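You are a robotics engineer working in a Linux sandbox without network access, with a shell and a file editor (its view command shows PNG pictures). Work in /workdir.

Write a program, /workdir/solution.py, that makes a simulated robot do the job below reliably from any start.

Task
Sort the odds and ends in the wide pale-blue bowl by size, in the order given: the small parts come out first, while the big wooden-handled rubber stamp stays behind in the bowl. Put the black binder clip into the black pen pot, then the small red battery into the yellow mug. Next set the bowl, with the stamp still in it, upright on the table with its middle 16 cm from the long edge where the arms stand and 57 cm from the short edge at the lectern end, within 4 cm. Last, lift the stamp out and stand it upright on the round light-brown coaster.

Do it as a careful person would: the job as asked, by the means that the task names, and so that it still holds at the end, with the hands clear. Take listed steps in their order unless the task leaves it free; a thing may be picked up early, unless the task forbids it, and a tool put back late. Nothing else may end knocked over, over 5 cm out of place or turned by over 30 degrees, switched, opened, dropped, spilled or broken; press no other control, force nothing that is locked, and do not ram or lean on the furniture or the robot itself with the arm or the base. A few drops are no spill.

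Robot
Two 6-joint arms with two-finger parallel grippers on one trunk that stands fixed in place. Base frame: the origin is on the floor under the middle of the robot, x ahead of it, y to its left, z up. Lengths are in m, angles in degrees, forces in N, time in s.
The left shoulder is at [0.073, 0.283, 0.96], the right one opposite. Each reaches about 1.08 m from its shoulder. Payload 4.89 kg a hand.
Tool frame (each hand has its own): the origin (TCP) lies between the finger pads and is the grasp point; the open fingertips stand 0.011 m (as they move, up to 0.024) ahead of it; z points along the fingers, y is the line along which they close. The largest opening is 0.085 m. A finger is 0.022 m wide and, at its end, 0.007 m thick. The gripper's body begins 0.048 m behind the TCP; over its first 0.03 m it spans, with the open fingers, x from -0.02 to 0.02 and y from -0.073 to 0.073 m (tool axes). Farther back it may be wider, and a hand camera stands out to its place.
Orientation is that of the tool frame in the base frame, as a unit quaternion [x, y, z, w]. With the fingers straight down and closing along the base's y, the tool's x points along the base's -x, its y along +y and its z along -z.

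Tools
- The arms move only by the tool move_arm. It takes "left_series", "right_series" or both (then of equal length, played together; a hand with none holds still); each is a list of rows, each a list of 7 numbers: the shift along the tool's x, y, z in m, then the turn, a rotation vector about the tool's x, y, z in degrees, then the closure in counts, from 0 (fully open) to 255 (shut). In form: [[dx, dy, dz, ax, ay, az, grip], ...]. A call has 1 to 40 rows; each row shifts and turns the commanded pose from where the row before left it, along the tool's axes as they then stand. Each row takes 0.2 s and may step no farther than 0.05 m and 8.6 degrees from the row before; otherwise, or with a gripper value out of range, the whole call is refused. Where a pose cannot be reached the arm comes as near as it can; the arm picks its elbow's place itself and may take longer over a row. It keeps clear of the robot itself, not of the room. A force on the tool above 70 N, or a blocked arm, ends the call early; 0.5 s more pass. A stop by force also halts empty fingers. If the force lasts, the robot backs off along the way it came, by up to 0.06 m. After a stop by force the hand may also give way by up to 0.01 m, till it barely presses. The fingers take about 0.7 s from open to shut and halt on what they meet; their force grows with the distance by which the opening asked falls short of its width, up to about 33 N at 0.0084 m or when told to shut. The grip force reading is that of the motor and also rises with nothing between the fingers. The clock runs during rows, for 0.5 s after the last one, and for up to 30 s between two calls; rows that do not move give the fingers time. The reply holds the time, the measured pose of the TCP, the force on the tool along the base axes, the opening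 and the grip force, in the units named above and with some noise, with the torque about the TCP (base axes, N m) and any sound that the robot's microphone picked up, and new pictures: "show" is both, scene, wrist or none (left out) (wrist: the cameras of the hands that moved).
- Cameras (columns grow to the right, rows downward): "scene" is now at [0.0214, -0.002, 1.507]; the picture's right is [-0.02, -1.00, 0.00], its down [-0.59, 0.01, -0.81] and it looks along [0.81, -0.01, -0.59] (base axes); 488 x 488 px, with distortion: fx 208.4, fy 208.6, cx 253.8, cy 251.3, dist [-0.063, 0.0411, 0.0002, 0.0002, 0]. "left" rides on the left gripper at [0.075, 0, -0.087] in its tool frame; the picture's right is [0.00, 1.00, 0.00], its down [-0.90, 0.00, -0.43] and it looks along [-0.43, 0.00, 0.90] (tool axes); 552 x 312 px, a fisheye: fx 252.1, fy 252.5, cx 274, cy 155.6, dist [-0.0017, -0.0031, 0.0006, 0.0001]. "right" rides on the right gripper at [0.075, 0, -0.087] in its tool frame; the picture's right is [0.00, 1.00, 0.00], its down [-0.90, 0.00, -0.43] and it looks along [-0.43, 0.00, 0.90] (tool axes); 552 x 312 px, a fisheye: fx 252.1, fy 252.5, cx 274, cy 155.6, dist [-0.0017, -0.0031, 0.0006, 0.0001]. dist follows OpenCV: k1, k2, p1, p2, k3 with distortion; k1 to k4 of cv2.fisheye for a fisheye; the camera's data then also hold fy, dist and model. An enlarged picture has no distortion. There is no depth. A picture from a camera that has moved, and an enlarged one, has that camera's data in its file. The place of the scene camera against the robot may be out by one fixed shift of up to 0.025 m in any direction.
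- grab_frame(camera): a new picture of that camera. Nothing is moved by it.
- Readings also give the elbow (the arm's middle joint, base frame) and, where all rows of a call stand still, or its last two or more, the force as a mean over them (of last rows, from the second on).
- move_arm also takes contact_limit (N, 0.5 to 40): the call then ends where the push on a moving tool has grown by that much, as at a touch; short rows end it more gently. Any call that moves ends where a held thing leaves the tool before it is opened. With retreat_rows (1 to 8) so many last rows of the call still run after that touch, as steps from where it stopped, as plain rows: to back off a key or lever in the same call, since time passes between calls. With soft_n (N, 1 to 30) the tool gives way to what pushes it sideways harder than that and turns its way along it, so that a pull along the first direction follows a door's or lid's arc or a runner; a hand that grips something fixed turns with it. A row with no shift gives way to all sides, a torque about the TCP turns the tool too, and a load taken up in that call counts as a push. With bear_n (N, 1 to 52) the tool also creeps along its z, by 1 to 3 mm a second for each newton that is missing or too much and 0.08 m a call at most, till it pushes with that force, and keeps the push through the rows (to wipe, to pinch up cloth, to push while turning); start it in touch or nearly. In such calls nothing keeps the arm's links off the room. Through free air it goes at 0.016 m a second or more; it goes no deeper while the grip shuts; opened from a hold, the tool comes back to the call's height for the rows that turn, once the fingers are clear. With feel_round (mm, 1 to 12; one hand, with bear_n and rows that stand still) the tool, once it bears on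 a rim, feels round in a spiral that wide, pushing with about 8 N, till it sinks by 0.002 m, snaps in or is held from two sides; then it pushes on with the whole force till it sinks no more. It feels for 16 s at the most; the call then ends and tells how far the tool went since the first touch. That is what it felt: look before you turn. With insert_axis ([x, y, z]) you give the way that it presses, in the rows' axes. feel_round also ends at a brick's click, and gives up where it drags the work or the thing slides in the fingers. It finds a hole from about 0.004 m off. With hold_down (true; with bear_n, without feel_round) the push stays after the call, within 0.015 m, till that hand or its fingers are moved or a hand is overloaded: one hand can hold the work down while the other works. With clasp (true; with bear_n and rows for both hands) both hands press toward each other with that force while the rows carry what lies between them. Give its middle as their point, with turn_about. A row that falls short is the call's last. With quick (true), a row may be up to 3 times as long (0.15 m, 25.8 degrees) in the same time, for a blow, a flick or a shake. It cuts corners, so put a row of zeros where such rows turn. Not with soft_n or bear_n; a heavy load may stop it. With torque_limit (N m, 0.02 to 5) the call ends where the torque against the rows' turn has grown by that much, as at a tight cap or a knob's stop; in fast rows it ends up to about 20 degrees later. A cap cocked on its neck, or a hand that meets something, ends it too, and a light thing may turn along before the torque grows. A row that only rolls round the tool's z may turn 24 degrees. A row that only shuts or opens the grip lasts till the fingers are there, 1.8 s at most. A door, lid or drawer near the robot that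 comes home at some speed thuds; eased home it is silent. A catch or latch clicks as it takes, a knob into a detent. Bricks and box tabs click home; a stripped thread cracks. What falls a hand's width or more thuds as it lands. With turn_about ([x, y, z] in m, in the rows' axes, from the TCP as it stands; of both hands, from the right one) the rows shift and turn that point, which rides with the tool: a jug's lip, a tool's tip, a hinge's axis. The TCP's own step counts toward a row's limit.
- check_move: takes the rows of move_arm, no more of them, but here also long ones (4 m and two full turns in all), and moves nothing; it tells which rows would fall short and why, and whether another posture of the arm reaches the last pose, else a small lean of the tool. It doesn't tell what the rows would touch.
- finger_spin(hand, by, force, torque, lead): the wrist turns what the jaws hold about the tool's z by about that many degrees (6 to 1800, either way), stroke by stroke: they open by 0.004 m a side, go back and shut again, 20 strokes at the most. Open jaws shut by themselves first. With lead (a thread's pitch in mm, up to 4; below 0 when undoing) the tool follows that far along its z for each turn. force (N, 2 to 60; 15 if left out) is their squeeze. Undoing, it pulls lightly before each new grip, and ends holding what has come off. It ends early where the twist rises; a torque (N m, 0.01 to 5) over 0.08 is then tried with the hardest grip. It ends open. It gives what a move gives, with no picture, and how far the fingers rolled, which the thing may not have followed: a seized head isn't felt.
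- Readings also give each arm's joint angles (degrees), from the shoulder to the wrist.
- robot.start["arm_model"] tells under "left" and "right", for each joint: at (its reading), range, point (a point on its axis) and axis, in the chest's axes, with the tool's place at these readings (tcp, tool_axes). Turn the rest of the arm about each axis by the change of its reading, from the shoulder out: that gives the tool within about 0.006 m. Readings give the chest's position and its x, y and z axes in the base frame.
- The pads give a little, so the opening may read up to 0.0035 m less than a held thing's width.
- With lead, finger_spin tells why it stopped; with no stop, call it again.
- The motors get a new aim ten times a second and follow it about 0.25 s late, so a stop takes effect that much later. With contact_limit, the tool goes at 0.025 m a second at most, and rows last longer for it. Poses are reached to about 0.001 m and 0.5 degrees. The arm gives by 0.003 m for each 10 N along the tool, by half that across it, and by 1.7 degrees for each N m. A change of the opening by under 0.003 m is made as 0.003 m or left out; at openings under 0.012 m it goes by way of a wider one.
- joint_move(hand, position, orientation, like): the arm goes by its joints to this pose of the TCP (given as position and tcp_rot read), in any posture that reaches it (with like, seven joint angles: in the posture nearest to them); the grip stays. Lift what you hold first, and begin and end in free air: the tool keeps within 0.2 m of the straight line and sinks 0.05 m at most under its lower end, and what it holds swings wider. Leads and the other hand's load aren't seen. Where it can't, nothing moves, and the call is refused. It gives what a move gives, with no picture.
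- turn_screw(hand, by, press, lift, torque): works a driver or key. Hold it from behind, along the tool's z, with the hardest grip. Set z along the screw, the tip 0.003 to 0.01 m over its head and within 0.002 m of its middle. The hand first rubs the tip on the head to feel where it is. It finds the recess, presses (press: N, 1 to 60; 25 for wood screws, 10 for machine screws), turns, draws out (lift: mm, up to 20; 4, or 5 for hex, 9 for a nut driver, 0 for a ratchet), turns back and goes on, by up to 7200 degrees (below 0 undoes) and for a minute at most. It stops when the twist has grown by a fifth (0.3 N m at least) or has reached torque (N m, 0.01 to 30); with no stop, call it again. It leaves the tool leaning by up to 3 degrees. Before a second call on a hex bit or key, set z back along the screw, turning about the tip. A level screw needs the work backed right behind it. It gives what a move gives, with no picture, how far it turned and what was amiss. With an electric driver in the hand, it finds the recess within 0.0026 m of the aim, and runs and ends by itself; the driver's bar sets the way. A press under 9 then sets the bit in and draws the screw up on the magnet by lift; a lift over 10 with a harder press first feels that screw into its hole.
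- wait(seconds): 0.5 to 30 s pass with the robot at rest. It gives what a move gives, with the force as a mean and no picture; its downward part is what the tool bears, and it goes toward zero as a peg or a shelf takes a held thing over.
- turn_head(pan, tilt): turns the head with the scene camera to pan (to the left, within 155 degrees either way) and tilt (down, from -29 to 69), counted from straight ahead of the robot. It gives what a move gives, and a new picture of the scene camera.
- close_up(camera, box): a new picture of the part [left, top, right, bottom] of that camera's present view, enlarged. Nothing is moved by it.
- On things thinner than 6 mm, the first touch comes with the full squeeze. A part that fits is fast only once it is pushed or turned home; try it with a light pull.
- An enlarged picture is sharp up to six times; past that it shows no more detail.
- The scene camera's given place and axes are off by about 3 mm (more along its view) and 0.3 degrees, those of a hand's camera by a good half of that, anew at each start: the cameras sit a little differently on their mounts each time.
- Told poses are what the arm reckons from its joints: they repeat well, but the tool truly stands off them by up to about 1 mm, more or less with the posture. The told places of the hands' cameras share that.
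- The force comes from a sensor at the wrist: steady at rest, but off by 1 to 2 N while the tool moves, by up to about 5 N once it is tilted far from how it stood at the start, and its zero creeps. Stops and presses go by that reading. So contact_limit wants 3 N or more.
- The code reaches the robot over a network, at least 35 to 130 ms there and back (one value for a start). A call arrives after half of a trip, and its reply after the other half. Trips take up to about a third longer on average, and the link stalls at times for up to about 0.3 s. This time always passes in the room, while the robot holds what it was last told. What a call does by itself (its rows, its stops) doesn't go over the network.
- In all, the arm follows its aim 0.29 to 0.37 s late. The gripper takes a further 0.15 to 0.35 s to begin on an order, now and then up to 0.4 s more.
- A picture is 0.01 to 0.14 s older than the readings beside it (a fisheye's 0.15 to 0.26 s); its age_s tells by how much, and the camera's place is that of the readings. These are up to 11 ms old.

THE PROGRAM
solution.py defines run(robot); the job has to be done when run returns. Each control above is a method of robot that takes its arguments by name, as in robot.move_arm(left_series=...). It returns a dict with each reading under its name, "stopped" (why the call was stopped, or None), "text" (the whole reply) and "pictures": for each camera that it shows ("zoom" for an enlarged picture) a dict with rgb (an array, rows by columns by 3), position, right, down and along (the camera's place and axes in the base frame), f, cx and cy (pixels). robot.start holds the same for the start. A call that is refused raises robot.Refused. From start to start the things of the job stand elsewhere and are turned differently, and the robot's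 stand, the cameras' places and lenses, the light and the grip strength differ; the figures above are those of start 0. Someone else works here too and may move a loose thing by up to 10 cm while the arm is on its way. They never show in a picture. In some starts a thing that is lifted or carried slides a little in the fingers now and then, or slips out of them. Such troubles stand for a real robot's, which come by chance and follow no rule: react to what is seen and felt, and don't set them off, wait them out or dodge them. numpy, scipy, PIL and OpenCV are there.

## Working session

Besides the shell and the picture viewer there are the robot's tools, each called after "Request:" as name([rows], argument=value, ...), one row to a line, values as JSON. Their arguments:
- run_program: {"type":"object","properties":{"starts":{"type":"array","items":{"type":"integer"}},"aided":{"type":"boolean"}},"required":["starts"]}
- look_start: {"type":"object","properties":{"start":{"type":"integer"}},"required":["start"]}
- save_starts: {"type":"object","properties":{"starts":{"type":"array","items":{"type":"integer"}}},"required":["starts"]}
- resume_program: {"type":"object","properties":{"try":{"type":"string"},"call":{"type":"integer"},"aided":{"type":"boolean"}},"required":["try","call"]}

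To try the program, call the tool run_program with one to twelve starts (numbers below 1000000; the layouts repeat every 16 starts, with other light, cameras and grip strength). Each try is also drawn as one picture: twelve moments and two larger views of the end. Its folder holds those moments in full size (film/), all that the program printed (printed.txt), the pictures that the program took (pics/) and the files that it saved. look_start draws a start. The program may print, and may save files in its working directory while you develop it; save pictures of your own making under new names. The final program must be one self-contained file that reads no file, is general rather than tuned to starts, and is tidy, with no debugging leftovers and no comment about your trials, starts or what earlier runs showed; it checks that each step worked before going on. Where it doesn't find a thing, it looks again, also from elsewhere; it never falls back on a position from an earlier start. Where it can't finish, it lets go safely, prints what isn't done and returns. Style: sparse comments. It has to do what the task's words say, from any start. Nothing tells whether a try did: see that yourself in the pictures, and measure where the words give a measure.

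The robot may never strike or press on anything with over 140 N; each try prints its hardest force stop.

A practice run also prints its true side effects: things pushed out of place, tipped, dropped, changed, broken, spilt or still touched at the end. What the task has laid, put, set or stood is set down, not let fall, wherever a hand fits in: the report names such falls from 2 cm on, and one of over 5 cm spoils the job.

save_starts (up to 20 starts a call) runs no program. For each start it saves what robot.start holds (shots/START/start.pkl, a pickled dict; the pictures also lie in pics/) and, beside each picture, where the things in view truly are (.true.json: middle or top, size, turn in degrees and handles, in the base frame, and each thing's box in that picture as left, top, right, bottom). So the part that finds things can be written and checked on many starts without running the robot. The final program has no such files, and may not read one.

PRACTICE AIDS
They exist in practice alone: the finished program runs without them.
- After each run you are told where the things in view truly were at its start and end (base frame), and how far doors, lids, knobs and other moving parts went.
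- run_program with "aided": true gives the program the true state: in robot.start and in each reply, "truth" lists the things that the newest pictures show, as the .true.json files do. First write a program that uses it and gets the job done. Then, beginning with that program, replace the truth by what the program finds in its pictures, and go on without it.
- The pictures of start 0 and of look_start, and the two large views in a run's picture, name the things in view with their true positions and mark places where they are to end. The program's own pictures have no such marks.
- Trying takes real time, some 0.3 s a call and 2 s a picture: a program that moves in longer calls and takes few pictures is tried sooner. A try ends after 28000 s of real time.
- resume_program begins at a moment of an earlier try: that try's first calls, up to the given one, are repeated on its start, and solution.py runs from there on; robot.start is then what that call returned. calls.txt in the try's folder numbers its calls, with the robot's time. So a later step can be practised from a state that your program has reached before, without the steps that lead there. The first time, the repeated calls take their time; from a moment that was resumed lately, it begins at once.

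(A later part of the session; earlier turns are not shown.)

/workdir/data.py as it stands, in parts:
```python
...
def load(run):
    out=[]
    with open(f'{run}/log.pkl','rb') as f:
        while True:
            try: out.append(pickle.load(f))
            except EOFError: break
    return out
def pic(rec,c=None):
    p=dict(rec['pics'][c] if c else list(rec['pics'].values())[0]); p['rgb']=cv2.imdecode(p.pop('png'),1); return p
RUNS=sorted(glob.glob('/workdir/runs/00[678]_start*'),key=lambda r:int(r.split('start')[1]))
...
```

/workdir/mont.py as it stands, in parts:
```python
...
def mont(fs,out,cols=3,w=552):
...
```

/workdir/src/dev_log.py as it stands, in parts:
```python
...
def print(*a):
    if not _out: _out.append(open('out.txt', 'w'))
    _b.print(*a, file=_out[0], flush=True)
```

```bash
cd /workdir && ls && wc -l src/*.py && cat src/a_head.py src/b_geom.py
```

```text
base0.py
cstat.py
data.py
ev.py
gv.py
lay.py
mont.py
ov.py
pics
runs
shots
solution.py
src
start0
tplan.py
v
   34 src/a_head.py
  206 src/b_geom.py
  207 src/d_plan.py
   29 src/dev_log.py
   79 src/e_arms.py
  114 src/stage1.py
  669 total
"""Sort the odds and ends in the bowl: clip to the pen pot, battery to the mug,
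bowl to its place on the table, stamp upright on the coaster."""
import itertools
from collections import namedtuple

import cv2
import numpy as np
from scipy import ndimage, optimize
from scipy.spatial.transform import Rotation

MM = 0.001
TABLE_Z = 0.75
FROM_LONG_EDGE, FROM_SHORT_EDGE = 0.16, 0.57
X, Y, Z = np.eye(3)
DOWN = np.diag([-1.0, 1.0, -1.0])
SIDE = {"left": 1, "right": -1}
SHUT = 255

Pose = namedtuple("Pose", "p R")
Round = namedtuple("Round", "radius height inner foot floor")
ROUND = {
    "bowl": Round(0.0855, 0.064, 0.081, 0.068, 0.004),
    "pot": Round(0.041, 0.098, 0.037, 0.041, 0.004),
    "mug": Round(0.039, 0.095, 0.0345, 0.039, 0.007),
    "coaster": Round(0.050, 0.006, 0.0, 0.050, 0.006),
}
# Rounded boxes (middle, half size of the core, radius) in mm, in each thing's own frame.
SOLID = {
    "clip": [((0, 0, 0), (14, 10, 6.5), 2), ((0, 25, 0), (5, 14, 1), 2)],
    "battery": [((0, 0, 0), (0, 19, 0), 7.2)],
    "stamp": [((0, 0, 9), (28, 12, 6), 3), ((0, 0, 30), (0, 0, 12), 8),
              ((0, 0, 47), (0, 0, 0), 11.5), ((0, 0, 61), (0, 0, 2), 15)],
}
KNOB = np.array([0, 0, 0.062])
# ---------------------------------------------------------------- geometry

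def norm(v):
    return np.linalg.norm(v, axis=-1)


def unit(v):
    return v / np.maximum(norm(v), 1e-9)[..., None]


def dot(a, b):
    return (a * b).sum(-1)


def turn(axis, degrees):
    return Rotation.from_rotvec(np.radians(degrees)[..., None] * axis).as_matrix()


def heading(degrees):
    a = np.radians(degrees)
    return np.stack([np.cos(a), np.sin(a), 0 * a], -1)


def angle(a, b):
    return np.degrees(np.arccos(np.clip(dot(unit(a), unit(b)), -1, 1)))


def grid(*values):
    return [g.ravel().astype(float) for g in np.meshgrid(*values, indexing="ij")]


def frame(z, y):
    z = unit(z)
    y = unit(y - z * dot(y, z)[..., None])
    return np.stack([np.cross(y, z), y, z], -1)


def swing(a, b):
    return turn(unit(np.cross(a, b)), angle(a, b))


def leaning(lean, toward):
    """Direction of the fingers when the hand leans back toward that heading."""
    a = np.radians(lean)[..., None]
    return -np.sin(a) * heading(toward) - np.cos(a) * Z


def apply(pose, points):
    return pose.p[..., None, :] + points @ np.swapaxes(pose.R, -1, -2)


def compose(a, b):
    return Pose(a.p + (a.R @ b.p[..., None])[..., 0], a.R @ b.R)


def inverse(a):
    back = np.swapaxes(a.R, -1, -2)
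    return Pose(-(back @ a.p[..., None])[..., 0], back)


def shifted(pose, by):
    return Pose(pose.p + by, pose.R)


def pick_out(poses, i):
    return Pose(poses.p[i], poses.R[i])


def on_table(xy, height=0.0):
    return np.array([xy[0], xy[1], TABLE_Z + height])


def balls_of(boxes):
    balls = []
    for middle, half, radius in boxes:
        axes = [np.linspace(-h, h, 1 + int(np.ceil(2 * h / max(6, radius)))) for h in half]
        balls += [[*np.add(middle, c), radius] for c in itertools.product(*axes)]
    return np.array(balls) * MM


def ring(radius, z, n):
    return radius * heading(np.arange(n) * 360 / n) + z * Z


def thing_balls(name):
    if name in SOLID:
        return balls_of(SOLID[name])
    shape = ROUND[name]
    rings = [ring(shape.foot + (shape.radius - shape.foot) * k - 0.003, 0.003 + k * (shape.height - 0.006), 32)
             for k in (0, 0.5, 1)]
    return np.column_stack([np.vstack(rings), np.full(96, 0.003)])


def link_angle(gap):
    return np.arccos((gap / 2 / MM - 5.6) / 57.5)


def tip_depth(gap):
    return (57.5 * np.sin(link_angle(gap)) - 33) * MM


def hand_balls(gap):
    """The gripper with its linkage and camera as balls (x, y, z, radius) in the tool frame."""
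    g, tip, a = gap / 2 / MM, tip_depth(gap) / MM, link_angle(gap) - np.radians(57.3)
    knuckle = np.array([30.6 + 31.8 * np.cos(a), -83.5 + 31.8 * np.sin(a)])
    joint, heel = np.array([g + 7.6, tip - 44.5]), np.array([g + 25.6, tip - 51])
    boxes = [((0, g + 3.5, tip - 18.7), (7.5, 0, 15.2), 3.5), ((0, g + 10, tip - 25), (4, 0, 15), 3.5)]
    for start, end, n, half in ((heel, knuckle, 8, 7), (joint, heel, 3, 7), (joint, (13.2, -77.5), 8, 12)):
        boxes += [((0, *c), (half if k else 7, 0, 0), 6.1) for k, c in enumerate(np.linspace(start, end, n))]
    finger = balls_of(boxes)
    body = balls_of([((0, 0, -64), (0, 14, 0), 16), ((0, 0, -85), (0, 40, 0), 16), ((0, 0, -165), (0, 0, 28), 40),
                     ((-44, 0, -104), (0, 7, 9), 13), ((82, 0, -102), (0, 4, 0), 24), ((55, 0, -117), (8, 0, 0), 14)])
    return np.vstack([finger, finger * [1, -1, 1, 1], body])


def with_load(gap, name, held):
    load = thing_balls(name)
    return np.vstack([hand_balls(gap), np.column_stack([apply(held, load[:, :3]), load[:, 3]])])


def lowest(pose, balls):
    return (apply(pose, balls[:, :3])[..., 2] - balls[:, 3]).min(-1)


def distance_to(name, pose, points):
    local = (points - pose.p) @ pose.R
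    if name in SOLID:
        return np.min([norm(np.maximum(np.abs(local - np.array(middle) * MM) - np.array(half) * MM, 0)) - radius * MM
                       for middle, half, radius in SOLID[name]], 0)
    shape = ROUND[name]
    r, z = norm(local[..., :2]), local[..., 2]
    if name == "coaster":
        return np.hypot(np.maximum(r - shape.radius, 0), np.maximum(z - shape.height, 0))
    half = (shape.radius - shape.inner) / 2
    out, up = shape.radius - shape.foot, shape.height - half
    r = r - (shape.foot - half)
    k = np.clip((r * out + z * up) / (out * out + up * up), 0, 1)
    wall = np.hypot(r - k * out, z - k * up) - half
    if name == "mug":
        handle = norm(np.maximum(np.abs(local - [0.057, 0, 0.055]) - [0.014, 0, 0.026], 0)) - 0.007
        return np.minimum(wall, handle)
    return wall


def clearance(poses, balls, things):
    points = apply(poses, balls[:, :3])
    gaps = np.full(points.shape[:-1], 0.1)
    radii = np.broadcast_to(balls[:, 3], gaps.shape)
    for name, pose in things.items():
        near = norm(points - pose.p) < 0.17
        gaps[near] = np.minimum(gaps[near], distance_to(name, pose, points[near]) - radii[near])
    return gaps.min(-1)


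Posture = namedtuple("Posture", "slack roll wrist")


def posture(hand, poses):
    """Reach to spare (m; below zero out of reach), the last joint's angle and points on the wrist's housings."""
    side = SIDE[hand]
    base = np.array([0.06, 0.42 * side, 0.96])
    x, z = poses.R[..., 0], poses.R[..., 2]
    centre = poses.p - 0.242 * z
    d = centre - base
    azimuth = np.degrees(np.arctan2(d[..., 1], d[..., 0]) + side * np.arcsin(0.134 / np.maximum(norm(d[..., :2]), 0.2)))
    across = heading(azimuth + 90)
    link = unit(np.cross(z, across))
    inner = centre - 0.1 * link
    outer = inner + side * 0.134 * across
    stretch = norm(outer - base)
    roll = np.degrees(np.arctan2(dot(np.cross(-link, x), z), dot(-link, x)))
    slack = np.min([0.812 - stretch, stretch - 0.25, (168 - np.abs(roll)) * MM,
                    (62 - np.abs(angle(z, across) - 90)) * MM], 0)
    wrist = np.stack([centre, inner, (inner + outer) / 2, outer, inner - 0.02 * link, poses.p - 0.19 * z], -2)
    return Posture(slack, roll, wrist)


def wrist_height(hand, poses):
    return posture(hand, poses).wrist[..., 2].min(-1) - 0.055 - TABLE_Z


def wrist_clearance(hand, poses, things):
    points = posture(hand, poses).wrist
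    gaps = [distance_to(name, pose, points).min(-1) - 0.055 for name, pose in things.items()]
    return np.min(gaps + [wrist_height(hand, poses)], 0)


def between(hand, a, b, steps):
    """Poses on the way from a to b; the hand rolls the way that its last joint allows."""
    k = np.asarray(steps, float)[:, None]
    p, z = a.p + k * (b.p - a.p), unit(a.R[:, 2] + k * (b.R[:, 2] - a.R[:, 2]))
    R = swing(a.R[:, 2], z) @ a.R
    carried = swing(a.R[:, 2], b.R[:, 2]) @ a.R
    twist = np.degrees(np.arctan2(carried[:, 1] @ b.R[:, 0], carried[:, 0] @ b.R[:, 0]))
    twist += 360 * np.round((posture(hand, b).roll - posture(hand, a).roll - twist) / 360)
    return Pose(p, R @ turn(Z, k[:, 0] * twist))


def route(hand, corners, step=0.01, degrees=4.0):
    parts = []
    for a, b in zip(corners, corners[1:]):
        probe = between(hand, a, b, np.linspace(0, 1, 25)).R
        swept = np.degrees(Rotation.from_matrix(np.swapaxes(probe[:-1], 1, 2) @ probe[1:]).magnitude().max()) * 24
        n = int(np.ceil(max(norm(b.p - a.p) / step, swept / degrees, 1)))
        parts.append(between(hand, a, b, np.arange(1, n + 1) / n))
    return Pose(np.vstack([w.p for w in parts]), np.vstack([w.R for w in parts]))
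```

```bash
cd /workdir && cat src/d_plan.py src/e_arms.py
```

```text
# ---------------------------------------------------------------- planning

Grasp = namedtuple("Grasp", "score hand pose hover gap width")
Place = namedtuple("Place", "score pose hover")
CAMERA_AT = np.array([0.075, 0, -0.087])
RELEASE = 0.0045
HEADROOM = 0.16  # where nothing is known, what is this high above the table passes over glasses and the like


def without(things, *names):
    return {name: pose for name, pose in things.items() if name not in names}


def floor_under(things, p):
    for name, pose in things.items():
        if name in ROUND and norm((p - pose.p)[:2]) < ROUND[name].radius:
            return pose.p[2] + ROUND[name].floor
    return TABLE_Z


def reach_cost(hand, poses):
    """Infinite out of reach; otherwise grows near the limits and where the wrist hangs low."""
    slack = posture(hand, poses).slack
    cost = 40 * np.maximum(0.025 - slack, 0) + 25 * np.maximum(HEADROOM + 0.01 - wrist_height(hand, poses), 0)
    return np.where(slack > 0, cost, np.inf)


def plan_view(hand, now, things, target, distance, balls, direction=-Z, apart_from=()):
    """A pose from which the hand's camera sees the target, nearly along that direction."""
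    tilt, toward, spin, raised = grid([0, 10, 20, 30, 42, 55], range(0, 360, 30), range(0, 360, 20), [2, 12, 24])
    keep = (tilt > 0) | (toward == 0)
    tilt, toward, spin, raised = tilt[keep], toward[keep], spin[keep], raised[keep]
    sight = leaning(tilt, toward)
    R = swing(-Z, sight) @ turn(Z, spin) @ DOWN @ turn(Y, raised)
    best = None
    for farther in (0, 0.04, 0.09, 0.16):
        poses = Pose(target - sight * (distance + farther) - R @ CAMERA_AT, R)
        cost = reach_cost(hand, poses) + angle(sight, direction) / 12 + 22 * farther + np.abs(raised - 12) / 40
        cost += np.abs(posture(hand, poses).roll - posture(hand, now).roll) / 250 + angle(R[..., 2], -Z) / 60
        for other in apart_from:
            cost += np.maximum(35 - angle(sight, other), 0) / 4
        cost += 40 * np.maximum(TABLE_Z + HEADROOM - lowest(poses, balls[::5]), 0)
        order = np.argsort(cost)[:120]
        some = pick_out(poses, order)
        clear = (clearance(some, balls, things) > 0.02) & (lowest(some, balls) > TABLE_Z + 0.11)
        for i in order[clear & np.isfinite(cost[order])][:1]:
            if best is None or cost[i] < best[0]:
                best = cost[i], pick_out(poses, i)
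    return best


def pinches(name, pose):
    """Ways to pinch a thing: (width, points between the pads, directions of the fingers, closing axes, costs)."""
    R = pose.R
    if name == "bowl":
        shape, (around,) = ROUND[name], grid(range(0, 360, 10))
        slope = np.degrees(np.arctan2(shape.radius - shape.foot, shape.height))
        z = leaning(np.full_like(around, slope), around) @ R.T
        rim = apply(pose, heading(around) * (shape.radius + shape.inner) / 2 + shape.height * Z)
        return [(0.005, rim + 0.029 * z, z, heading(around) @ R.T, 0 * around)]
    if name == "stamp":
        lean, toward, low = grid([0, 15, 25, 35, 42, 50, 58, 66, 80, 95, 110, 125], range(0, 360, 15), [0])
        z, y = leaning(lean, toward) @ R.T, heading(toward + 90) @ R.T
        return [(0.030, apply(pose, KNOB + low[:, None] * Z), z, y, 2 * np.abs(y[:, 2]))]
    if name == "battery":
        level = unit(np.cross(R[:, 1], Z)) if abs(R[2, 1]) < 0.9 else None
        across = [level] if level is not None else heading(np.arange(0, 180, 20.0))
        faces = [(0.0143, y, R[:, 1], np.arange(-22, 23, 2.0) if level is not None else [0]) for y in across]
    else:
        faces = [(0.032, R[:, 0], R[:, 1], np.arange(-6, 9, 2.0)), (0.017, R[:, 2], R[:, 1], np.arange(-8, 1, 2.0))]
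    found = []
    for width, y, along, offsets in faces:
        if abs(y[2]) < 0.75:
            pitch, roll, offset = grid(range(-36, 37, 4), range(-16, 17, 4), offsets)
            z0 = unit(-Z + y * y[2])
            z = (turn(y, pitch) @ turn(np.cross(y, z0), roll) @ z0)
            cost = np.abs(pitch) / 60 + np.abs(roll) / (50 if name == "battery" else 22) + (offset / 20) ** 2
            found.append((width, pose.p + offset[:, None] * MM * along, z, np.tile(y, (len(z), 1)), cost))
    return found


def plan_grasps(hand, name, things, count=1):
    """The best grasps, by their clearance on the way in and by the arm's reach."""
    target, others, grasps = things[name], without(things, name), []
    floor = TABLE_Z if name == "bowl" else floor_under(others, target.p)
    for width, middle, z, y, cost in pinches(name, target):
        gap = width + {"bowl": 0.02, "stamp": 0.02}.get(name, 0.011)
        balls = hand_balls(gap)
        middle, cost = np.vstack([middle, middle]), np.tile(cost, 2)
        R = frame(np.vstack([z, z]), np.vstack([y, -y]))
        z = R[..., 2]
        poses = Pose(middle - z * (tip_depth(width) - (0.024 if name == "stamp" else 0.009)), R)
        sunk = floor + 0.002 + tip_depth(width) - tip_depth(gap) - lowest(poses, balls)
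        back = np.maximum(sunk, 0) / np.maximum(-z[:, 2], 0.1)
        poses = shifted(poses, -z * back[:, None])
        out = unit(-z + Z) if name == "stamp" else -z
        rise = np.maximum(TABLE_Z + 0.105 - lowest(poses, balls), 0.05) / np.maximum(out[:, 2], 0.3)
        hover = shifted(poses, out * rise[:, None])
        cost = cost + reach_cost(hand, poses) + reach_cost(hand, hover) + 150 * np.maximum(back - 0.004, 0)
        cost += np.abs(posture(hand, poses).roll) / 500
        ok = np.flatnonzero(np.isfinite(cost) & (back < 0.0085) & (z[:, 2] < -0.3))
        wanted = 0.012 if name in ("bowl", "stamp") else 0.007
        room = np.minimum(clearance(pick_out(poses, ok), balls, others), wanted)
        value = room / wanted * 7 - cost[ok]
        order = np.argsort(-value)[:max(150, 3 * count)]
        ok, room = ok[order], room[order]
        for k in (0.1, 0.25, 0.45, 0.7, 1):
            way = shifted(pick_out(poses, ok), k * (hover.p - poses.p)[ok])
            room = np.minimum(room, clearance(way, balls, others))
        if name in SOLID:
            room = np.minimum(room, wanted + clearance(pick_out(poses, ok), balls, {name: target}) - 0.001)
        room = np.minimum(room, wrist_clearance(hand, pick_out(poses, ok), others) - 0.01)
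        grasps += [Grasp(r / wanted * 7 - cost[i], hand, pick_out(poses, i), pick_out(hover, i), gap, width)
                   for i, r in zip(ok, room) if r > -0.002]
    return sorted(grasps, key=lambda g: -g.score)[:count]


def plan_insertion(hand, now, name, held, width, things, vessel):
    """The pose that takes the held thing deepest into a vessel too narrow for the whole hand."""
    shape, at = ROUND[vessel], things[vessel].p
    balls = with_load(width + RELEASE, name, held)
    load = thing_balls(name)
    lean, toward, yaw = grid([0, 8, 16, 24, 32, 42], range(0, 360, 30), range(0, 360, 20))
    keep = (lean > 0) | (toward == 0)
    R = swing(-Z, leaning(lean[keep], toward[keep])) @ turn(Z, yaw[keep]) @ DOWN
    rough = Pose(at + shape.height * Z - 0.02 * R[..., 2], R)
    R = R[posture(hand, rough).slack > -0.02]
    if not len(R):
        return None
    points = balls[:, :3] @ np.swapaxes(R, 1, 2)
    low = points[:, -len(load):, :2]
    middle = (low.min(1) + low.max(1)) / 2
    tips = R[:, :2, 2] * 0.005
    best = None
    for share in (0, 0.35, 0.7, 1):
        centre = middle + share * (tips - middle)
        outward = norm(points[..., :2] - centre[:, None]) + balls[:, 3] - (shape.inner - 0.003)
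        spare = -outward[:, -len(load):].max(1)
        bulge = np.sqrt(np.maximum((balls[:, 3] + 0.003) ** 2 - np.maximum(balls[:, 3] + 0.003 - outward, 0) ** 2, 0))
        height = np.where(outward > 0, shape.height + bulge - points[..., 2], 0).max(1)
        bottom = (points[..., 2] - balls[:, 3]).min(1)
        height = np.maximum(height, shape.floor + 0.003 - bottom)
        poses = Pose(at + np.column_stack([-centre, height]), R)
        hover = shifted(poses, np.maximum(shape.height + 0.025 - height - bottom, 0)[:, None] * Z)
        fall = compose(poses, held).p[:, 2] - at[2] - shape.floor
        cost = 100 * fall + reach_cost(hand, poses) + reach_cost(hand, hover) + angle(R[..., 2], -Z) / 60
        cost += np.abs(posture(hand, poses).roll - posture(hand, now).roll) / 300 + 600 * np.maximum(0.002 - spare, 0)
        order = np.argsort(cost)[:40]
        some = pick_out(poses, order)
        others = without(things, vessel, name)
        clear = np.minimum(clearance(some, balls, others), wrist_clearance(hand, some, others)) > 0.008
        for i in order[clear & np.isfinite(cost[order]) & (spare[order] > -0.002)][:1]:
            if best is None or -cost[i] > best.score:
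                best = Place(-cost[i], pick_out(poses, i), pick_out(hover, i))
    return best


def plan_setting(hand, name, held, gap, things, wanted, costs, rise):
    """The best of the wanted poses (with their costs) for setting the held thing down."""
    poses = compose(wanted, inverse(held))
    hover = shifted(poses, rise * Z)
    cost = costs + reach_cost(hand, poses) + reach_cost(hand, hover)
    order = np.argsort(cost)[:80]
    order = order[np.isfinite(cost[order])]
    if not len(order):
        return None
    others = without(things, name, *(["coaster"] if name == "stamp" else []), *(["stamp"] if name == "bowl" else []))
    some, balls = pick_out(poses, order), with_load(gap, name, held)
    room = np.minimum(clearance(some, balls, others), clearance(pick_out(hover, order), balls, others))
    room = np.minimum(room, wrist_clearance(hand, some, others) - 0.01)
    room = np.minimum(room, lowest(some, hand_balls(gap)) - TABLE_Z + 0.004)
    value = np.where(room > 0.004, 200 * np.minimum(room, 0.02) - cost[order], -np.inf)
    i = order[np.argmax(value)]
    return Place(value.max(), pick_out(poses, i), pick_out(hover, i)) if np.isfinite(value.max()) else None


def within_reach(hand, pose):
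    base = np.array([0.06, 0.42 * SIDE[hand], pose.p[2]])
    for _ in range(30):
        if posture(hand, pose).slack > 0.003:
            break
        pose = shifted(pose, 0.005 * unit(base - pose.p))
    return pose


def plan_route(hand, start, goal, balls, things, heights, margin=0.015):
    """Corners of a way up, across and down, at the first of these heights that is clear."""
    best = None
    ends = min(clearance(start, balls, things), clearance(goal, balls, things))
    for height in heights:
        for swerve in (0, 0.06, -0.06, 0.12, -0.12):
            corners = [start, goal]
            if swerve:
                half = pick_out(between(hand, start, goal, [0.5]), 0)
                corners.insert(1, shifted(half, swerve * unit(np.cross(Z, goal.p - start.p))))
            raised = [within_reach(hand, shifted(c, max(TABLE_Z + height - lowest(c, balls), 0) * Z)) for c in corners]
            corners = [start, *raised, goal]
            way = route(hand, corners, 0.012, 6)
            room = min(clearance(way, balls, things).min(), wrist_clearance(hand, way, things).min(),
                       lowest(way, balls).min() - TABLE_Z + 0.01)
            if posture(hand, way).slack.min() < -0.004:
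                room -= 0.1
            if room > min(margin, ends - 0.002):
                return corners
            if best is None or room > best[0]:
                best = room, corners
    return best[1]
# ---------------------------------------------------------------- the arms

class Lost(Exception):
    """The held thing has left the fingers."""


class Arms:
    def __init__(self, robot):
        self.robot, self.state = robot, robot.start
        self.grip = {hand: 0 for hand in SIDE}
        self.load = {hand: None for hand in SIDE}

    def pose(self, hand):
        return Pose(np.array(self.state[hand + "_position"], float),
                    Rotation.from_quat(self.state[hand + "_tcp_rot"]).as_matrix())

    def gap(self, hand):
        return self.state[hand + "_finger_gap"]

    def balls(self, hand):
        load = self.load[hand]
        return with_load(self.gap(hand), load.name, load.held) if load else hand_balls(self.gap(hand))

    def send(self, hand, rows, **options):
        self.state = self.robot.move_arm(**{hand + "_series": rows}, **options)
        load = self.load[hand]
        if load and self.gap(hand) < 0.4 * load.gap:
            self.load[hand] = None
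            raise Lost(load.name)
        return self.state["stopped"]

    def follow(self, hand, corners, step=0.04, degrees=8.0, **options):
        """Moves through the corners with soft ends; tells why it was stopped, if it was."""
        here = self.pose(hand)
        way = route(hand, [here, *corners], step / 8, degrees / 8)
        marks, n = [0], len(way.p)
        while marks[-1] < n:
            left = n - marks[-1]
            marks.append(marks[-1] + min(left, 8, 3 * len(marks), max(2, left // 2)))
        rows = []
        for i in marks[1:]:
            to = pick_out(way, i - 1)
            move = compose(inverse(here), to)
            rows.append([*move.p.tolist(), *Rotation.from_matrix(move.R).as_rotvec(degrees=True).tolist(), self.grip[hand]])
            here = to
        if not options:
            rows.append([0.0] * 6 + [self.grip[hand]])
        for i in range(0, len(rows), 40):
            stopped = self.send(hand, rows[i:i + 40], **options)
            if stopped:
                return stopped
        return None

    def feel(self, hand, goal, limit=4.0):
        """Moves slowly to the goal; true if it touched something on the way."""
        return bool(self.follow(hand, [goal], 0.016, contact_limit=limit))

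    def travel(self, hand, goal, things, heights=(HEADROOM, 0.2), step=0.04):
        for _ in range(3):
            here = self.pose(hand)
            off = norm(goal.p - here.p), Rotation.from_matrix(here.R.T @ goal.R).magnitude()
            if off[0] < 0.002 and off[1] < 0.015:
                return True
            near = off[0] < 0.07 and off[1] < 0.6
            corners = plan_route(hand, here, goal, self.balls(hand), things, (0.0, *heights) if near else heights)
            self.follow(hand, corners[1:], step)
        return norm(goal.p - self.pose(hand).p) < 0.004

    def open(self, hand, gap):
        self.load[hand] = None
        self.grip[hand] = int(np.clip(round(SHUT * (1 - gap / 0.0853)), 0, SHUT))
        self.send(hand, [[0.0] * 6 + [self.grip[hand]]])

    def shut(self, hand, width):
        """Closes in small steps, so as not to flick the thing, and then with full force."""
        steps = range(self.grip[hand] + 11, int(SHUT * (1 - (width - 0.004) / 0.0853)), 11)
        counts = [c for c in steps if c < SHUT - 10]
        self.grip[hand] = SHUT
        self.send(hand, [[0.0] * 6 + [c] for c in counts + [SHUT] * 4])
```

```bash
cd /workdir && cat src/dev_log.py src/stage1.py data.py mont.py tplan.py lay.py; nproc; free -g
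```

```text
import pickle as _pickle, time as _time
class _Spy:
    def __init__(self, robot):
        self._r = robot; self.Refused = robot.Refused; self.start = robot.start; self._n = 0; self.tag = ''
        self._f = open('log.pkl', 'wb'); self.truth = {}; self._keep('start', {}, robot.start)
    def _keep(self, name, kw, r):
        short = {'binder clip':'clip','pen pot':'pot','rechargeable cell':'battery','mug':'mug','rinsing bowl':'bowl','rubber stamp':'stamp','coaster':'coaster'}
        for t in r.get('truth') or []:
            n = short.get(t['name'], t['name'])
            if 'centre' in t and n in self.truth and not any(a in name for a in ('start',)):
                o = self.truth[n]
                if np.linalg.norm(np.subtract(o['centre'], t['centre'])) > .002 and n != getattr(self, 'carried', None) and not (n == 'stamp' and getattr(self, 'carried', None) == 'bowl'):
                    print('   ~ moved', n, o['centre'], '->', t['centre'], t.get('yaw'), t.get('tilt'), 'call', self._n, name, r.get('t'))
            self.truth[n] = t
        if r.get('stopped') and 'as was asked' not in r['stopped']: print('   ~ stopped', self._n, r['stopped'][:150])
        for l in r.get('text', '').split('\n'):
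            if 'sound' in l or 'heard' in l or 'out of reach' in l: print('   ~', self._n, l[:160])
        _pickle.dump(dict(n=self._n, call=name, kw=kw, tag=self.tag, reply={k: v for k, v in r.items() if k != 'pictures'},
                          pics={c: {k: v for k, v in p.items() if k != 'rgb'} | {'png': cv2.imencode('.png', p['rgb'])[1]} for c, p in (r.get('pictures') or {}).items()},
                          truth=dict(self.truth)), self._f); self._f.flush()
    def __getattr__(self, name):
        def call(**kw):
            r = getattr(self._r, name)(**kw); self._n += 1; self._keep(name, kw, r); return r
        return call
import builtins as _b
_out = []
def print(*a):
    if not _out: _out.append(open('out.txt', 'w'))
    _b.print(*a, file=_out[0], flush=True)
Load = namedtuple("Load", "name held gap")
def proj(c,P):
    d=np.array(P)-c['position']; x,y,z=d@c['right'],d@c['down'],d@c['along']; r=np.hypot(x,y)
    k=np.arctan2(r,z)/r if c.get('model')=='fisheye' else 1/z
    return np.array([c['cx']+c['f']*k*x,c['cy']+c['f']*k*y])
class Job:
    def __init__(s,robot):
        s.robot=robot; s.arms=Arms(robot); s.things={}; s.sync()
    def sync(s):
        T=s.robot.truth; th=s.things
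        for k in ('bowl','pot','coaster'): th[k]=Pose(on_table(T[k]['centre']),np.eye(3))
        m=T['mug']; th['mug']=Pose(on_table(m['centre'])-0.0185*heading(m['yaw']),turn(Z,m['yaw']))
        t=T['clip']; R=turn(Z,t['yaw']); th['clip']=Pose(np.array(t['centre'])-R[:,1]*.0145,R)
        t=T['battery']; th['battery']=Pose(np.array(t['centre']),turn(Z,t['yaw']))
        t=T['stamp']; th['stamp']=Pose(np.array(t['centre'])-.0385*Z,turn(Z,t['yaw']))
    def snap(s,hand,P,radius,tag):
        pose=s.arms.pose(hand); R=pose.R
        c=dict(s.robot.start['pictures'][hand]); c.update(position=pose.p+R@CAMERA_AT,right=R[:,1],down=R@[-.9025,0,-.4307],along=R@[-.4307,0,.9025])
        u=proj(c,P); h=max(46,252*np.arcsin(min(radius/norm(P-c['position']),.7)))
        s.robot.tag=tag
        s.robot.close_up(camera=hand,box=[int(max(0,u[0]-h)),int(max(0,u[1]-h)),int(min(552,u[0]+h)),int(min(312,u[1]+h))]); s.sync()
    def obst(s,hand):
        l=s.arms.load[hand]
        return without(s.things,l.name,*(['stamp'] if l.name=='bowl' else [])) if l else s.things
    def look(s,hand,P,dist,radius,tag,**k):
        v=plan_view(hand,s.arms.pose(hand),s.obst(hand),P,dist,s.arms.balls(hand),**k)
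        s.arms.travel(hand,v[1],s.obst(hand),(0.12,.16,.2) if s.arms.load[hand] else (.16,.2)); s.snap(hand,P,radius,tag)
        return unit(P-(v[1].p+v[1].R@CAMERA_AT))
    def park(s,hand):
        s.arms.travel(hand,Pose(np.array([.42,.5*SIDE[hand],1.1]),DOWN),s.things)
    def pick(s,hand,name,good=None):
        a=s.arms
        for _ in range(3):
            P=s.things['bowl'].p+.03*Z if norm((s.things[name].p-s.things['bowl'].p)[:2])<.08 else s.things[name].p
            d=s.look(hand,P,.22,.1,'A '+name); s.look(hand,P,.22,.1,'B '+name,apart_from=[d])
            gs=plan_grasps(hand,name,s.things,400 if good else 1)
            g=good(gs) if good else gs[0]
            was=s.things[name].p
            a.open(hand,g.gap); a.travel(hand,g.hover,s.things); s.snap(hand,P,.1,'hover '+name)
            if norm(s.things[name].p-was)>.003: print('moved at hover'); continue
            t=a.feel(hand,g.pose); s.snap(hand,g.pose.p,.07,'down '+name)
            if norm(s.things[name].p-was)>.003: print('moved in descent'); a.follow(hand,[g.hover]); continue
            a.shut(hand,g.width); s.snap(hand,g.pose.p,.07,'shut '+name)
            print(name,'score %.1f'%g.score,'touch',t,'gap',a.gap(hand),a.state['t'])
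            a.load[hand]=Load(name,compose(inverse(a.pose(hand)),s.things[name]),a.gap(hand)); s.robot.carried=name
            s.held(hand,name)
            return g
    def held(s,hand,name):
        s.sync(); h=compose(inverse(s.arms.pose(hand)),s.things[name]); t=s.robot.truth[name]
        print('    held',np.round(s.arms.pose(hand).R.T@(np.array(t['centre'])-s.arms.pose(hand).p)*1e3),t['yaw'],t['tilt'],s.arms.gap(hand),s.arms.state['t'])
    def put(s,hand,name,vessel):
        a=s.arms; g=s.pick(hand,name)
        a.follow(hand,[g.hover],.025); s.snap(hand,a.pose(hand).p,.07,'lifted '+name); s.held(hand,name)
        for _ in range(3):
            s.look(hand,s.things[vessel].p+.09*Z,.2,.09,'A '+vessel); s.held(hand,name); was=s.things[vessel].p
            p=plan_insertion(hand,a.pose(hand),name,a.load[hand].held,g.width,s.things,vessel)
            a.travel(hand,p.hover,s.obst(hand),(.12,.16)); s.snap(hand,s.things[vessel].p+.07*Z,.08,'hover '+vessel); s.held(hand,name)
            if norm(s.things[vessel].p-was)<.003: break
            print('moved at hover')
        t=a.feel(hand,p.pose,3); s.snap(hand,s.things[vessel].p+.07*Z,.08,'in '+vessel); s.held(hand,name); print('touch',t,s.robot.truth[name]['centre'])
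        a.open(hand,g.width+RELEASE); s.robot.carried=None; a.follow(hand,[p.hover],.02)
        s.look(hand,s.things[vessel].p+.03*Z,.25,.08,'check '+vessel)
    def bowl(s):
        a=s.arms; hand='left'; T=s.robot.truth['meeting table']; goal=on_table([T['top'][0]-.36+.16,T['top'][1]+1.021-.57])
        def good(gs):
            for g in gs:
                if plan_setting(hand,'bowl',compose(inverse(g.pose),s.things['bowl']),g.gap,s.things,Pose(goal[None],np.eye(3)[None]),np.zeros(1),.02): return g
        g=s.pick(hand,'bowl',good); held=a.load[hand].held
        a.follow(hand,[shifted(a.pose(hand),.02*Z)],.01); s.held(hand,'bowl')
        p=plan_setting(hand,'bowl',held,g.gap,s.things,Pose(goal[None],np.eye(3)[None]),np.zeros(1),.02)
        a.travel(hand,p.hover,s.obst(hand),(.02,.06,.125),.02); s.snap(hand,goal+.04*Z,.1,'carry bowl'); s.held(hand,'bowl')
        print('touch',a.feel(hand,shifted(p.pose,-.008*Z),3.5),a.pose(hand).p-p.pose.p); s.held(hand,'bowl')
        a.open(hand,g.gap); s.robot.carried=None; a.follow(hand,[shifted(a.pose(hand),g.hover.p-g.pose.p)],.02)
    def stamp(s):
        a=s.arms; hand='left'
        def setting(held,gap):
            yaw,=grid(range(0,360,10)); c=s.things['coaster'].p+.006*Z
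            return plan_setting(hand,'stamp',held,gap,s.things,Pose(np.tile(c,(36,1)),turn(Z,yaw)),0*yaw,.03)
        def good(gs):
            r=[(g.score+p.score,i) for i,g in enumerate(gs) for p in [setting(compose(inverse(g.pose),s.things['stamp']),g.gap)] if p]
            return gs[max(r)[1]]
        s.look(hand,s.things['coaster'].p,.25,.09,'A coaster')
        g=s.pick(hand,'stamp',good); print('lean',angle(g.pose.R[:,2],-Z))
        a.follow(hand,[shifted(a.pose(hand),.08*Z)],.025); s.snap(hand,compose(a.pose(hand),a.load[hand].held).p+.035*Z,.06,'lifted stamp'); s.held(hand,'stamp')
        for _ in range(3):
            p=setting(a.load[hand].held,g.gap); was=s.things['coaster'].p
            a.travel(hand,p.hover,s.obst(hand),(.08,.12,.16),.03); s.snap(hand,s.things['coaster'].p+.03*Z,.09,'hover coaster'); s.held(hand,'stamp')
            if norm(s.things['coaster'].p-was)<.003: break
            print('moved at hover')
        print('touch',a.feel(hand,shifted(p.pose,-.008*Z),3.5),a.pose(hand).p-p.pose.p); s.held(hand,'stamp')
        a.open(hand,g.gap); s.robot.carried=None; h=a.pose(hand); a.follow(hand,[shifted(h,unit(-h.R[:,2]+Z)*.08)],.02)
        s.look(hand,s.things['coaster'].p+.03*Z,.25,.09,'check coaster')
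    def scene(s,tag):
        s.robot.tag=tag; c=s.robot.turn_head(pan=0,tilt=42)['pictures']['scene']
        for y in (.32,-.12):
            u=proj(c,[.8,y,.75]); s.robot.close_up(camera='scene',box=[int(u[0]-62),int(u[1]-62),int(u[0]+62),int(u[1]+62)])
    def survey(s):
        for hand,cam,tilt in (('right',[.6,-.2,1.25],20),('left',[.55,.5,1.3],8),('left',[.7,.25,1.22],25)):
            R=DOWN@turn(Y,25.5-tilt); s.arms.travel(hand,Pose(np.array(cam)-R@CAMERA_AT,R),s.things)
            s.robot.tag='survey'; s.robot.grab_frame(camera=hand)
        s.robot.close_up(camera='left',box=[140,0,408,268])
        s.park('right'); s.park('left'); s.scene('scene0'); s.sync()
def run(robot):
    j=Job(_Spy(robot)); j.survey()
    for step in (lambda:j.put('left','clip','pot'),lambda:j.park('left'),lambda:j.put('right','battery','mug'),lambda:j.park('right'),j.bowl,j.stamp):
        try: step()
        except Lost as e:
            print('LOST',e,j.arms.state['t'],j.arms.state['left_position'],j.arms.state['right_position'],j.robot.truth[str(e)]); j.robot.carried=None
            j.robot.wait(seconds=1); print(j.robot.truth[str(e)])
            j.park('left'); j.park('right'); j.scene('scene lost'); j.sync(); print(j.robot.truth[str(e)])
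            P=np.array(j.robot.truth[str(e)]['centre']); hand='left' if P[1]>0 else 'right'
            if P[2]>.7:
                d=j.look(hand,P,.22,.1,'A lost '+str(e)); j.look(hand,P,.22,.1,'B lost '+str(e),apart_from=[d])
            j.park(hand)
import pickle,glob,cv2,numpy as np
def load(run):
    out=[]
    with open(f'{run}/log.pkl','rb') as f:
        while True:
            try: out.append(pickle.load(f))
            except EOFError: break
    return out
def pic(rec,c=None):
    p=dict(rec['pics'][c] if c else list(rec['pics'].values())[0]); p['rgb']=cv2.imdecode(p.pop('png'),1); return p
RUNS=sorted(glob.glob('/workdir/runs/00[678]_start*'),key=lambda r:int(r.split('start')[1]))
def tagged(L,tag): return [r for r in L[1:] if r['pics'] and r['tag']==tag and r['call'] in('close_up','grab_frame','turn_head')]
import sys,cv2,numpy as np
def mont(fs,out,cols=3,w=552):
    ims=[cv2.imread(f) if isinstance(f,str) else f for f in fs]
    ims=[cv2.resize(i,(w,int(i.shape[0]*w/i.shape[1])),interpolation=cv2.INTER_AREA if i.shape[1]>w else cv2.INTER_CUBIC) for i in ims]
    for i,f in zip(ims,fs):
        if isinstance(f,str): cv2.putText(i,f.split('/')[-1][:-4],(3,12),0,.4,(0,255,0),1)
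    rows=[]
    for k in range(0,len(ims),cols):
        r=ims[k:k+cols];h=max(i.shape[0] for i in r)
        r=[np.pad(i,((0,h-i.shape[0]),(0,0),(0,0))) for i in r]+[np.zeros((h,w,3),np.uint8)]*(cols-len(r))
        rows.append(np.hstack(r))
    cv2.imwrite(out,np.vstack(rows))
if __name__=='__main__': mont(sys.argv[3:],'/workdir/v/m.png',int(sys.argv[1]),int(sys.argv[2]))
import time
for f in ['a_head','b_geom','d_plan']: exec(open(f'src/{f}.py').read())
from lay import truth
def things_of(s):
    T=truth(s); th={}
    for k,n in (('bowl','rinsing bowl'),('pot','pen pot'),('coaster','coaster')): th[k]=Pose(on_table(T[n]['centre']),np.eye(3))
    m=T['mug']; th['mug']=Pose(on_table(m['centre'])-0.0185*heading(m['yaw']),turn(Z,m['yaw']))
    b=th['bowl'].p
    th['clip']=Pose(b+[0,.0235,.0125],np.eye(3)); th['battery']=Pose(b+[-.009,-.016,.0112],np.eye(3)); th['stamp']=Pose(b+[.031,-.005,.004],np.eye(3))
    return th
if __name__=='__main__':
  np.set_printoptions(precision=3,suppress=True)
  print(len(hand_balls(.03)))
  for s in (0,2,8,5):
    th=things_of(s)
    for name,hand,v in (('clip','left','pot'),('battery','right','mug')):
        t=time.time(); g=plan_grasps(hand,name,th)[0]; t=time.time()-t
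        print(s,name,'%.2f'%g.score,g.pose.p-th[name].p,g.pose.R[:,2],g.pose.R[:,0],'cl %.4f'%clearance(g.pose,hand_balls(g.gap),without(th,name)),'slack %.3f %.3f'%(posture(hand,g.pose).slack,posture(hand,g.hover).slack),'t%.1f'%t)
        held=compose(inverse(g.pose),th[name]); t=time.time()
        p=plan_insertion(hand,g.hover,name,held,g.width,th,v)
        print('     ins %.2f'%p.score,p.pose.p-th[v].p,p.pose.R[:,2],p.pose.R[:,0],compose(p.pose,held).p[2],'t%.1f'%(time.time()-t))
        del th[name]
import json,pickle,sys,glob
def truth(s):
    T={}
    for c in ['scene','left','right']:
        for t in json.load(open(f'shots/{s}/pics/000_{c}.true.json'))['things']:
            T.setdefault(t['name'],t)
    return T
if __name__=='__main__':
  for s in map(int,sys.argv[1:]):
    T=truth(s); d=pickle.load(open(f'shots/{s}/start.pkl','rb'))
    print('==',s,d['left_position'],d['right_position'],d['head pan, tilt'],d['chest position'],d['pictures']['scene']['position'])
    for n,t in T.items():
        if n in('agenda',): print('   ',n,t['centre']);continue
        print('   ',n,t.get('centre',t.get('top')),t.get('size'),t.get('yaw'),t.get('tilt'),t.get('foot_top_z'))
2
               total        used        free      shared  buff/cache   available
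Mem:               3           0           3           0           0           3
Swap:              0           0           0
```

```bash
cd /workdir && cat cstat.py; cat > t1.py <<'E'
from data import *
from mont import mont
L=load(RUNS[3])
ims=[]
for r in L[1:]:
    if r['pics'] and r['call'] in('close_up','grab_frame','turn_head'):
        p=pic(r); im=p['rgb'][...,::-1].copy(); cv2.putText(im,r['tag'],(3,22),0,.8,(0,255,0),2); ims.append(im)
print(len(ims))
mont(ims,'v/m.png',7,280)
E
python t1.py; df -h /workdir | tail -1; du -sh runs
```

```text
from data import *
for f in ['a_head','b_geom']: exec(open(f'src/{f}.py').read())
from tplan import things_of
def proj(c,P):
    d=P-c['position']; x,y,z=d@c['right'],d@c['down'],d@c['along']; r=np.hypot(x,y)
    k=np.arctan2(r,z)/r if c.get('model')=='fisheye' else 1/z
    return np.stack([c['cx']+c['f']*k*x,c['cy']+c['f']*k*y],-1)
S={}
def add(n,c,P):
    u=proj(c,np.array(P)).round().astype(int); h,w=c['rgb'].shape[:2]; u=u[(u[:,0]>=0)&(u[:,0]<w)&(u[:,1]>=0)&(u[:,1]<h)]
    if len(u): S.setdefault(n,[]).append(cv2.GaussianBlur(c['rgb'],(0,0),1)[u[:,1],u[:,0]].astype(float))
rs=np.random.RandomState(0)
def box(c,h,n=60): return np.array(c)+rs.uniform(-1,1,(n,3))*h
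for s,run in enumerate(RUNS):
    L=load(run); th=things_of(s); b=th['bowl'].p
    for tag in('A clip','A battery'):
        c=pic(tagged(L,tag)[0])
        add('red',c,box(b+[-.009,-.034,.015],[.003,.003,0])); add('knob',c,box(b+[.031,-.005,.07],[.007,.007,0])); add('base',c,box(b+[.008,-.005,.02],[.004,.01,0]))
        add('bowl',c,b+ring(.07,.045,40)); add('table near',c,b+ring(.11,0.06,60))
        if tag=='A clip': add('clip',c,box(b+[0,.022,.018],[.011,.006,0]))
    c=pic(tagged(L,'A coaster')[0]); add('coaster',c,box(th['coaster'].p,[.03,.03,0])); add('table coaster',c,th['coaster'].p+ring(.06,0,60))
    c=pic(tagged(L,'A pot')[0]); add('pot rim',c,th['pot'].p+ring(.039,.098,60)); add('pot floor',c,th['pot'].p+ring(.02,.004,60)); add('table pot',c,th['pot'].p+ring(.052,.098,60))
    c=pic(tagged(L,'A mug')[0]); add('mug in',c,th['mug'].p+ring(.03,.09,60))
    for r in tagged(L,'scene0')[1:]:
        c=pic(r); add('S mug',c,box(th['mug'].p+[-.035,0,.045],[0,.015,.02])); add('S bowl',c,box(b+[.07,0,.045],[0,.04,.005]))
    sv=[pic(r) for r in tagged(L,'survey')]
    add('V coaster',sv[2],box(th['coaster'].p,[.025,.025,0])); add('V bowl',sv[2],b+ring(.06,.064,40))
    T=L[0]['truth']['meeting table']['top']; x0=T[0]-.36;y0=T[1]+1.02
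    add('V floor',sv[1],box([x0-.03,y0-.7,.75],[.015,.25,0])); add('V floor2',sv[1],box([x0+.12,y0+.03,.75],[.1,.015,0])); add('V table',sv[1],box([x0+.04,y0-.6,.75],[.025,.25,0]))
for n,v in S.items():
    v=np.vstack(v)+4; q=lambda x:np.percentile(x,[2,15,50,85,98]).round(2)
    print('%-14s'%n,'lum',np.percentile(v.mean(1),[2,15,50,85,98]).round(),'a',q(np.log(v[:,0]/v[:,1])),'b',q(np.log(v[:,1]/v[:,2])))
42
/dev/vda        252G  2.1G   80G   3% /
652M	runs
```

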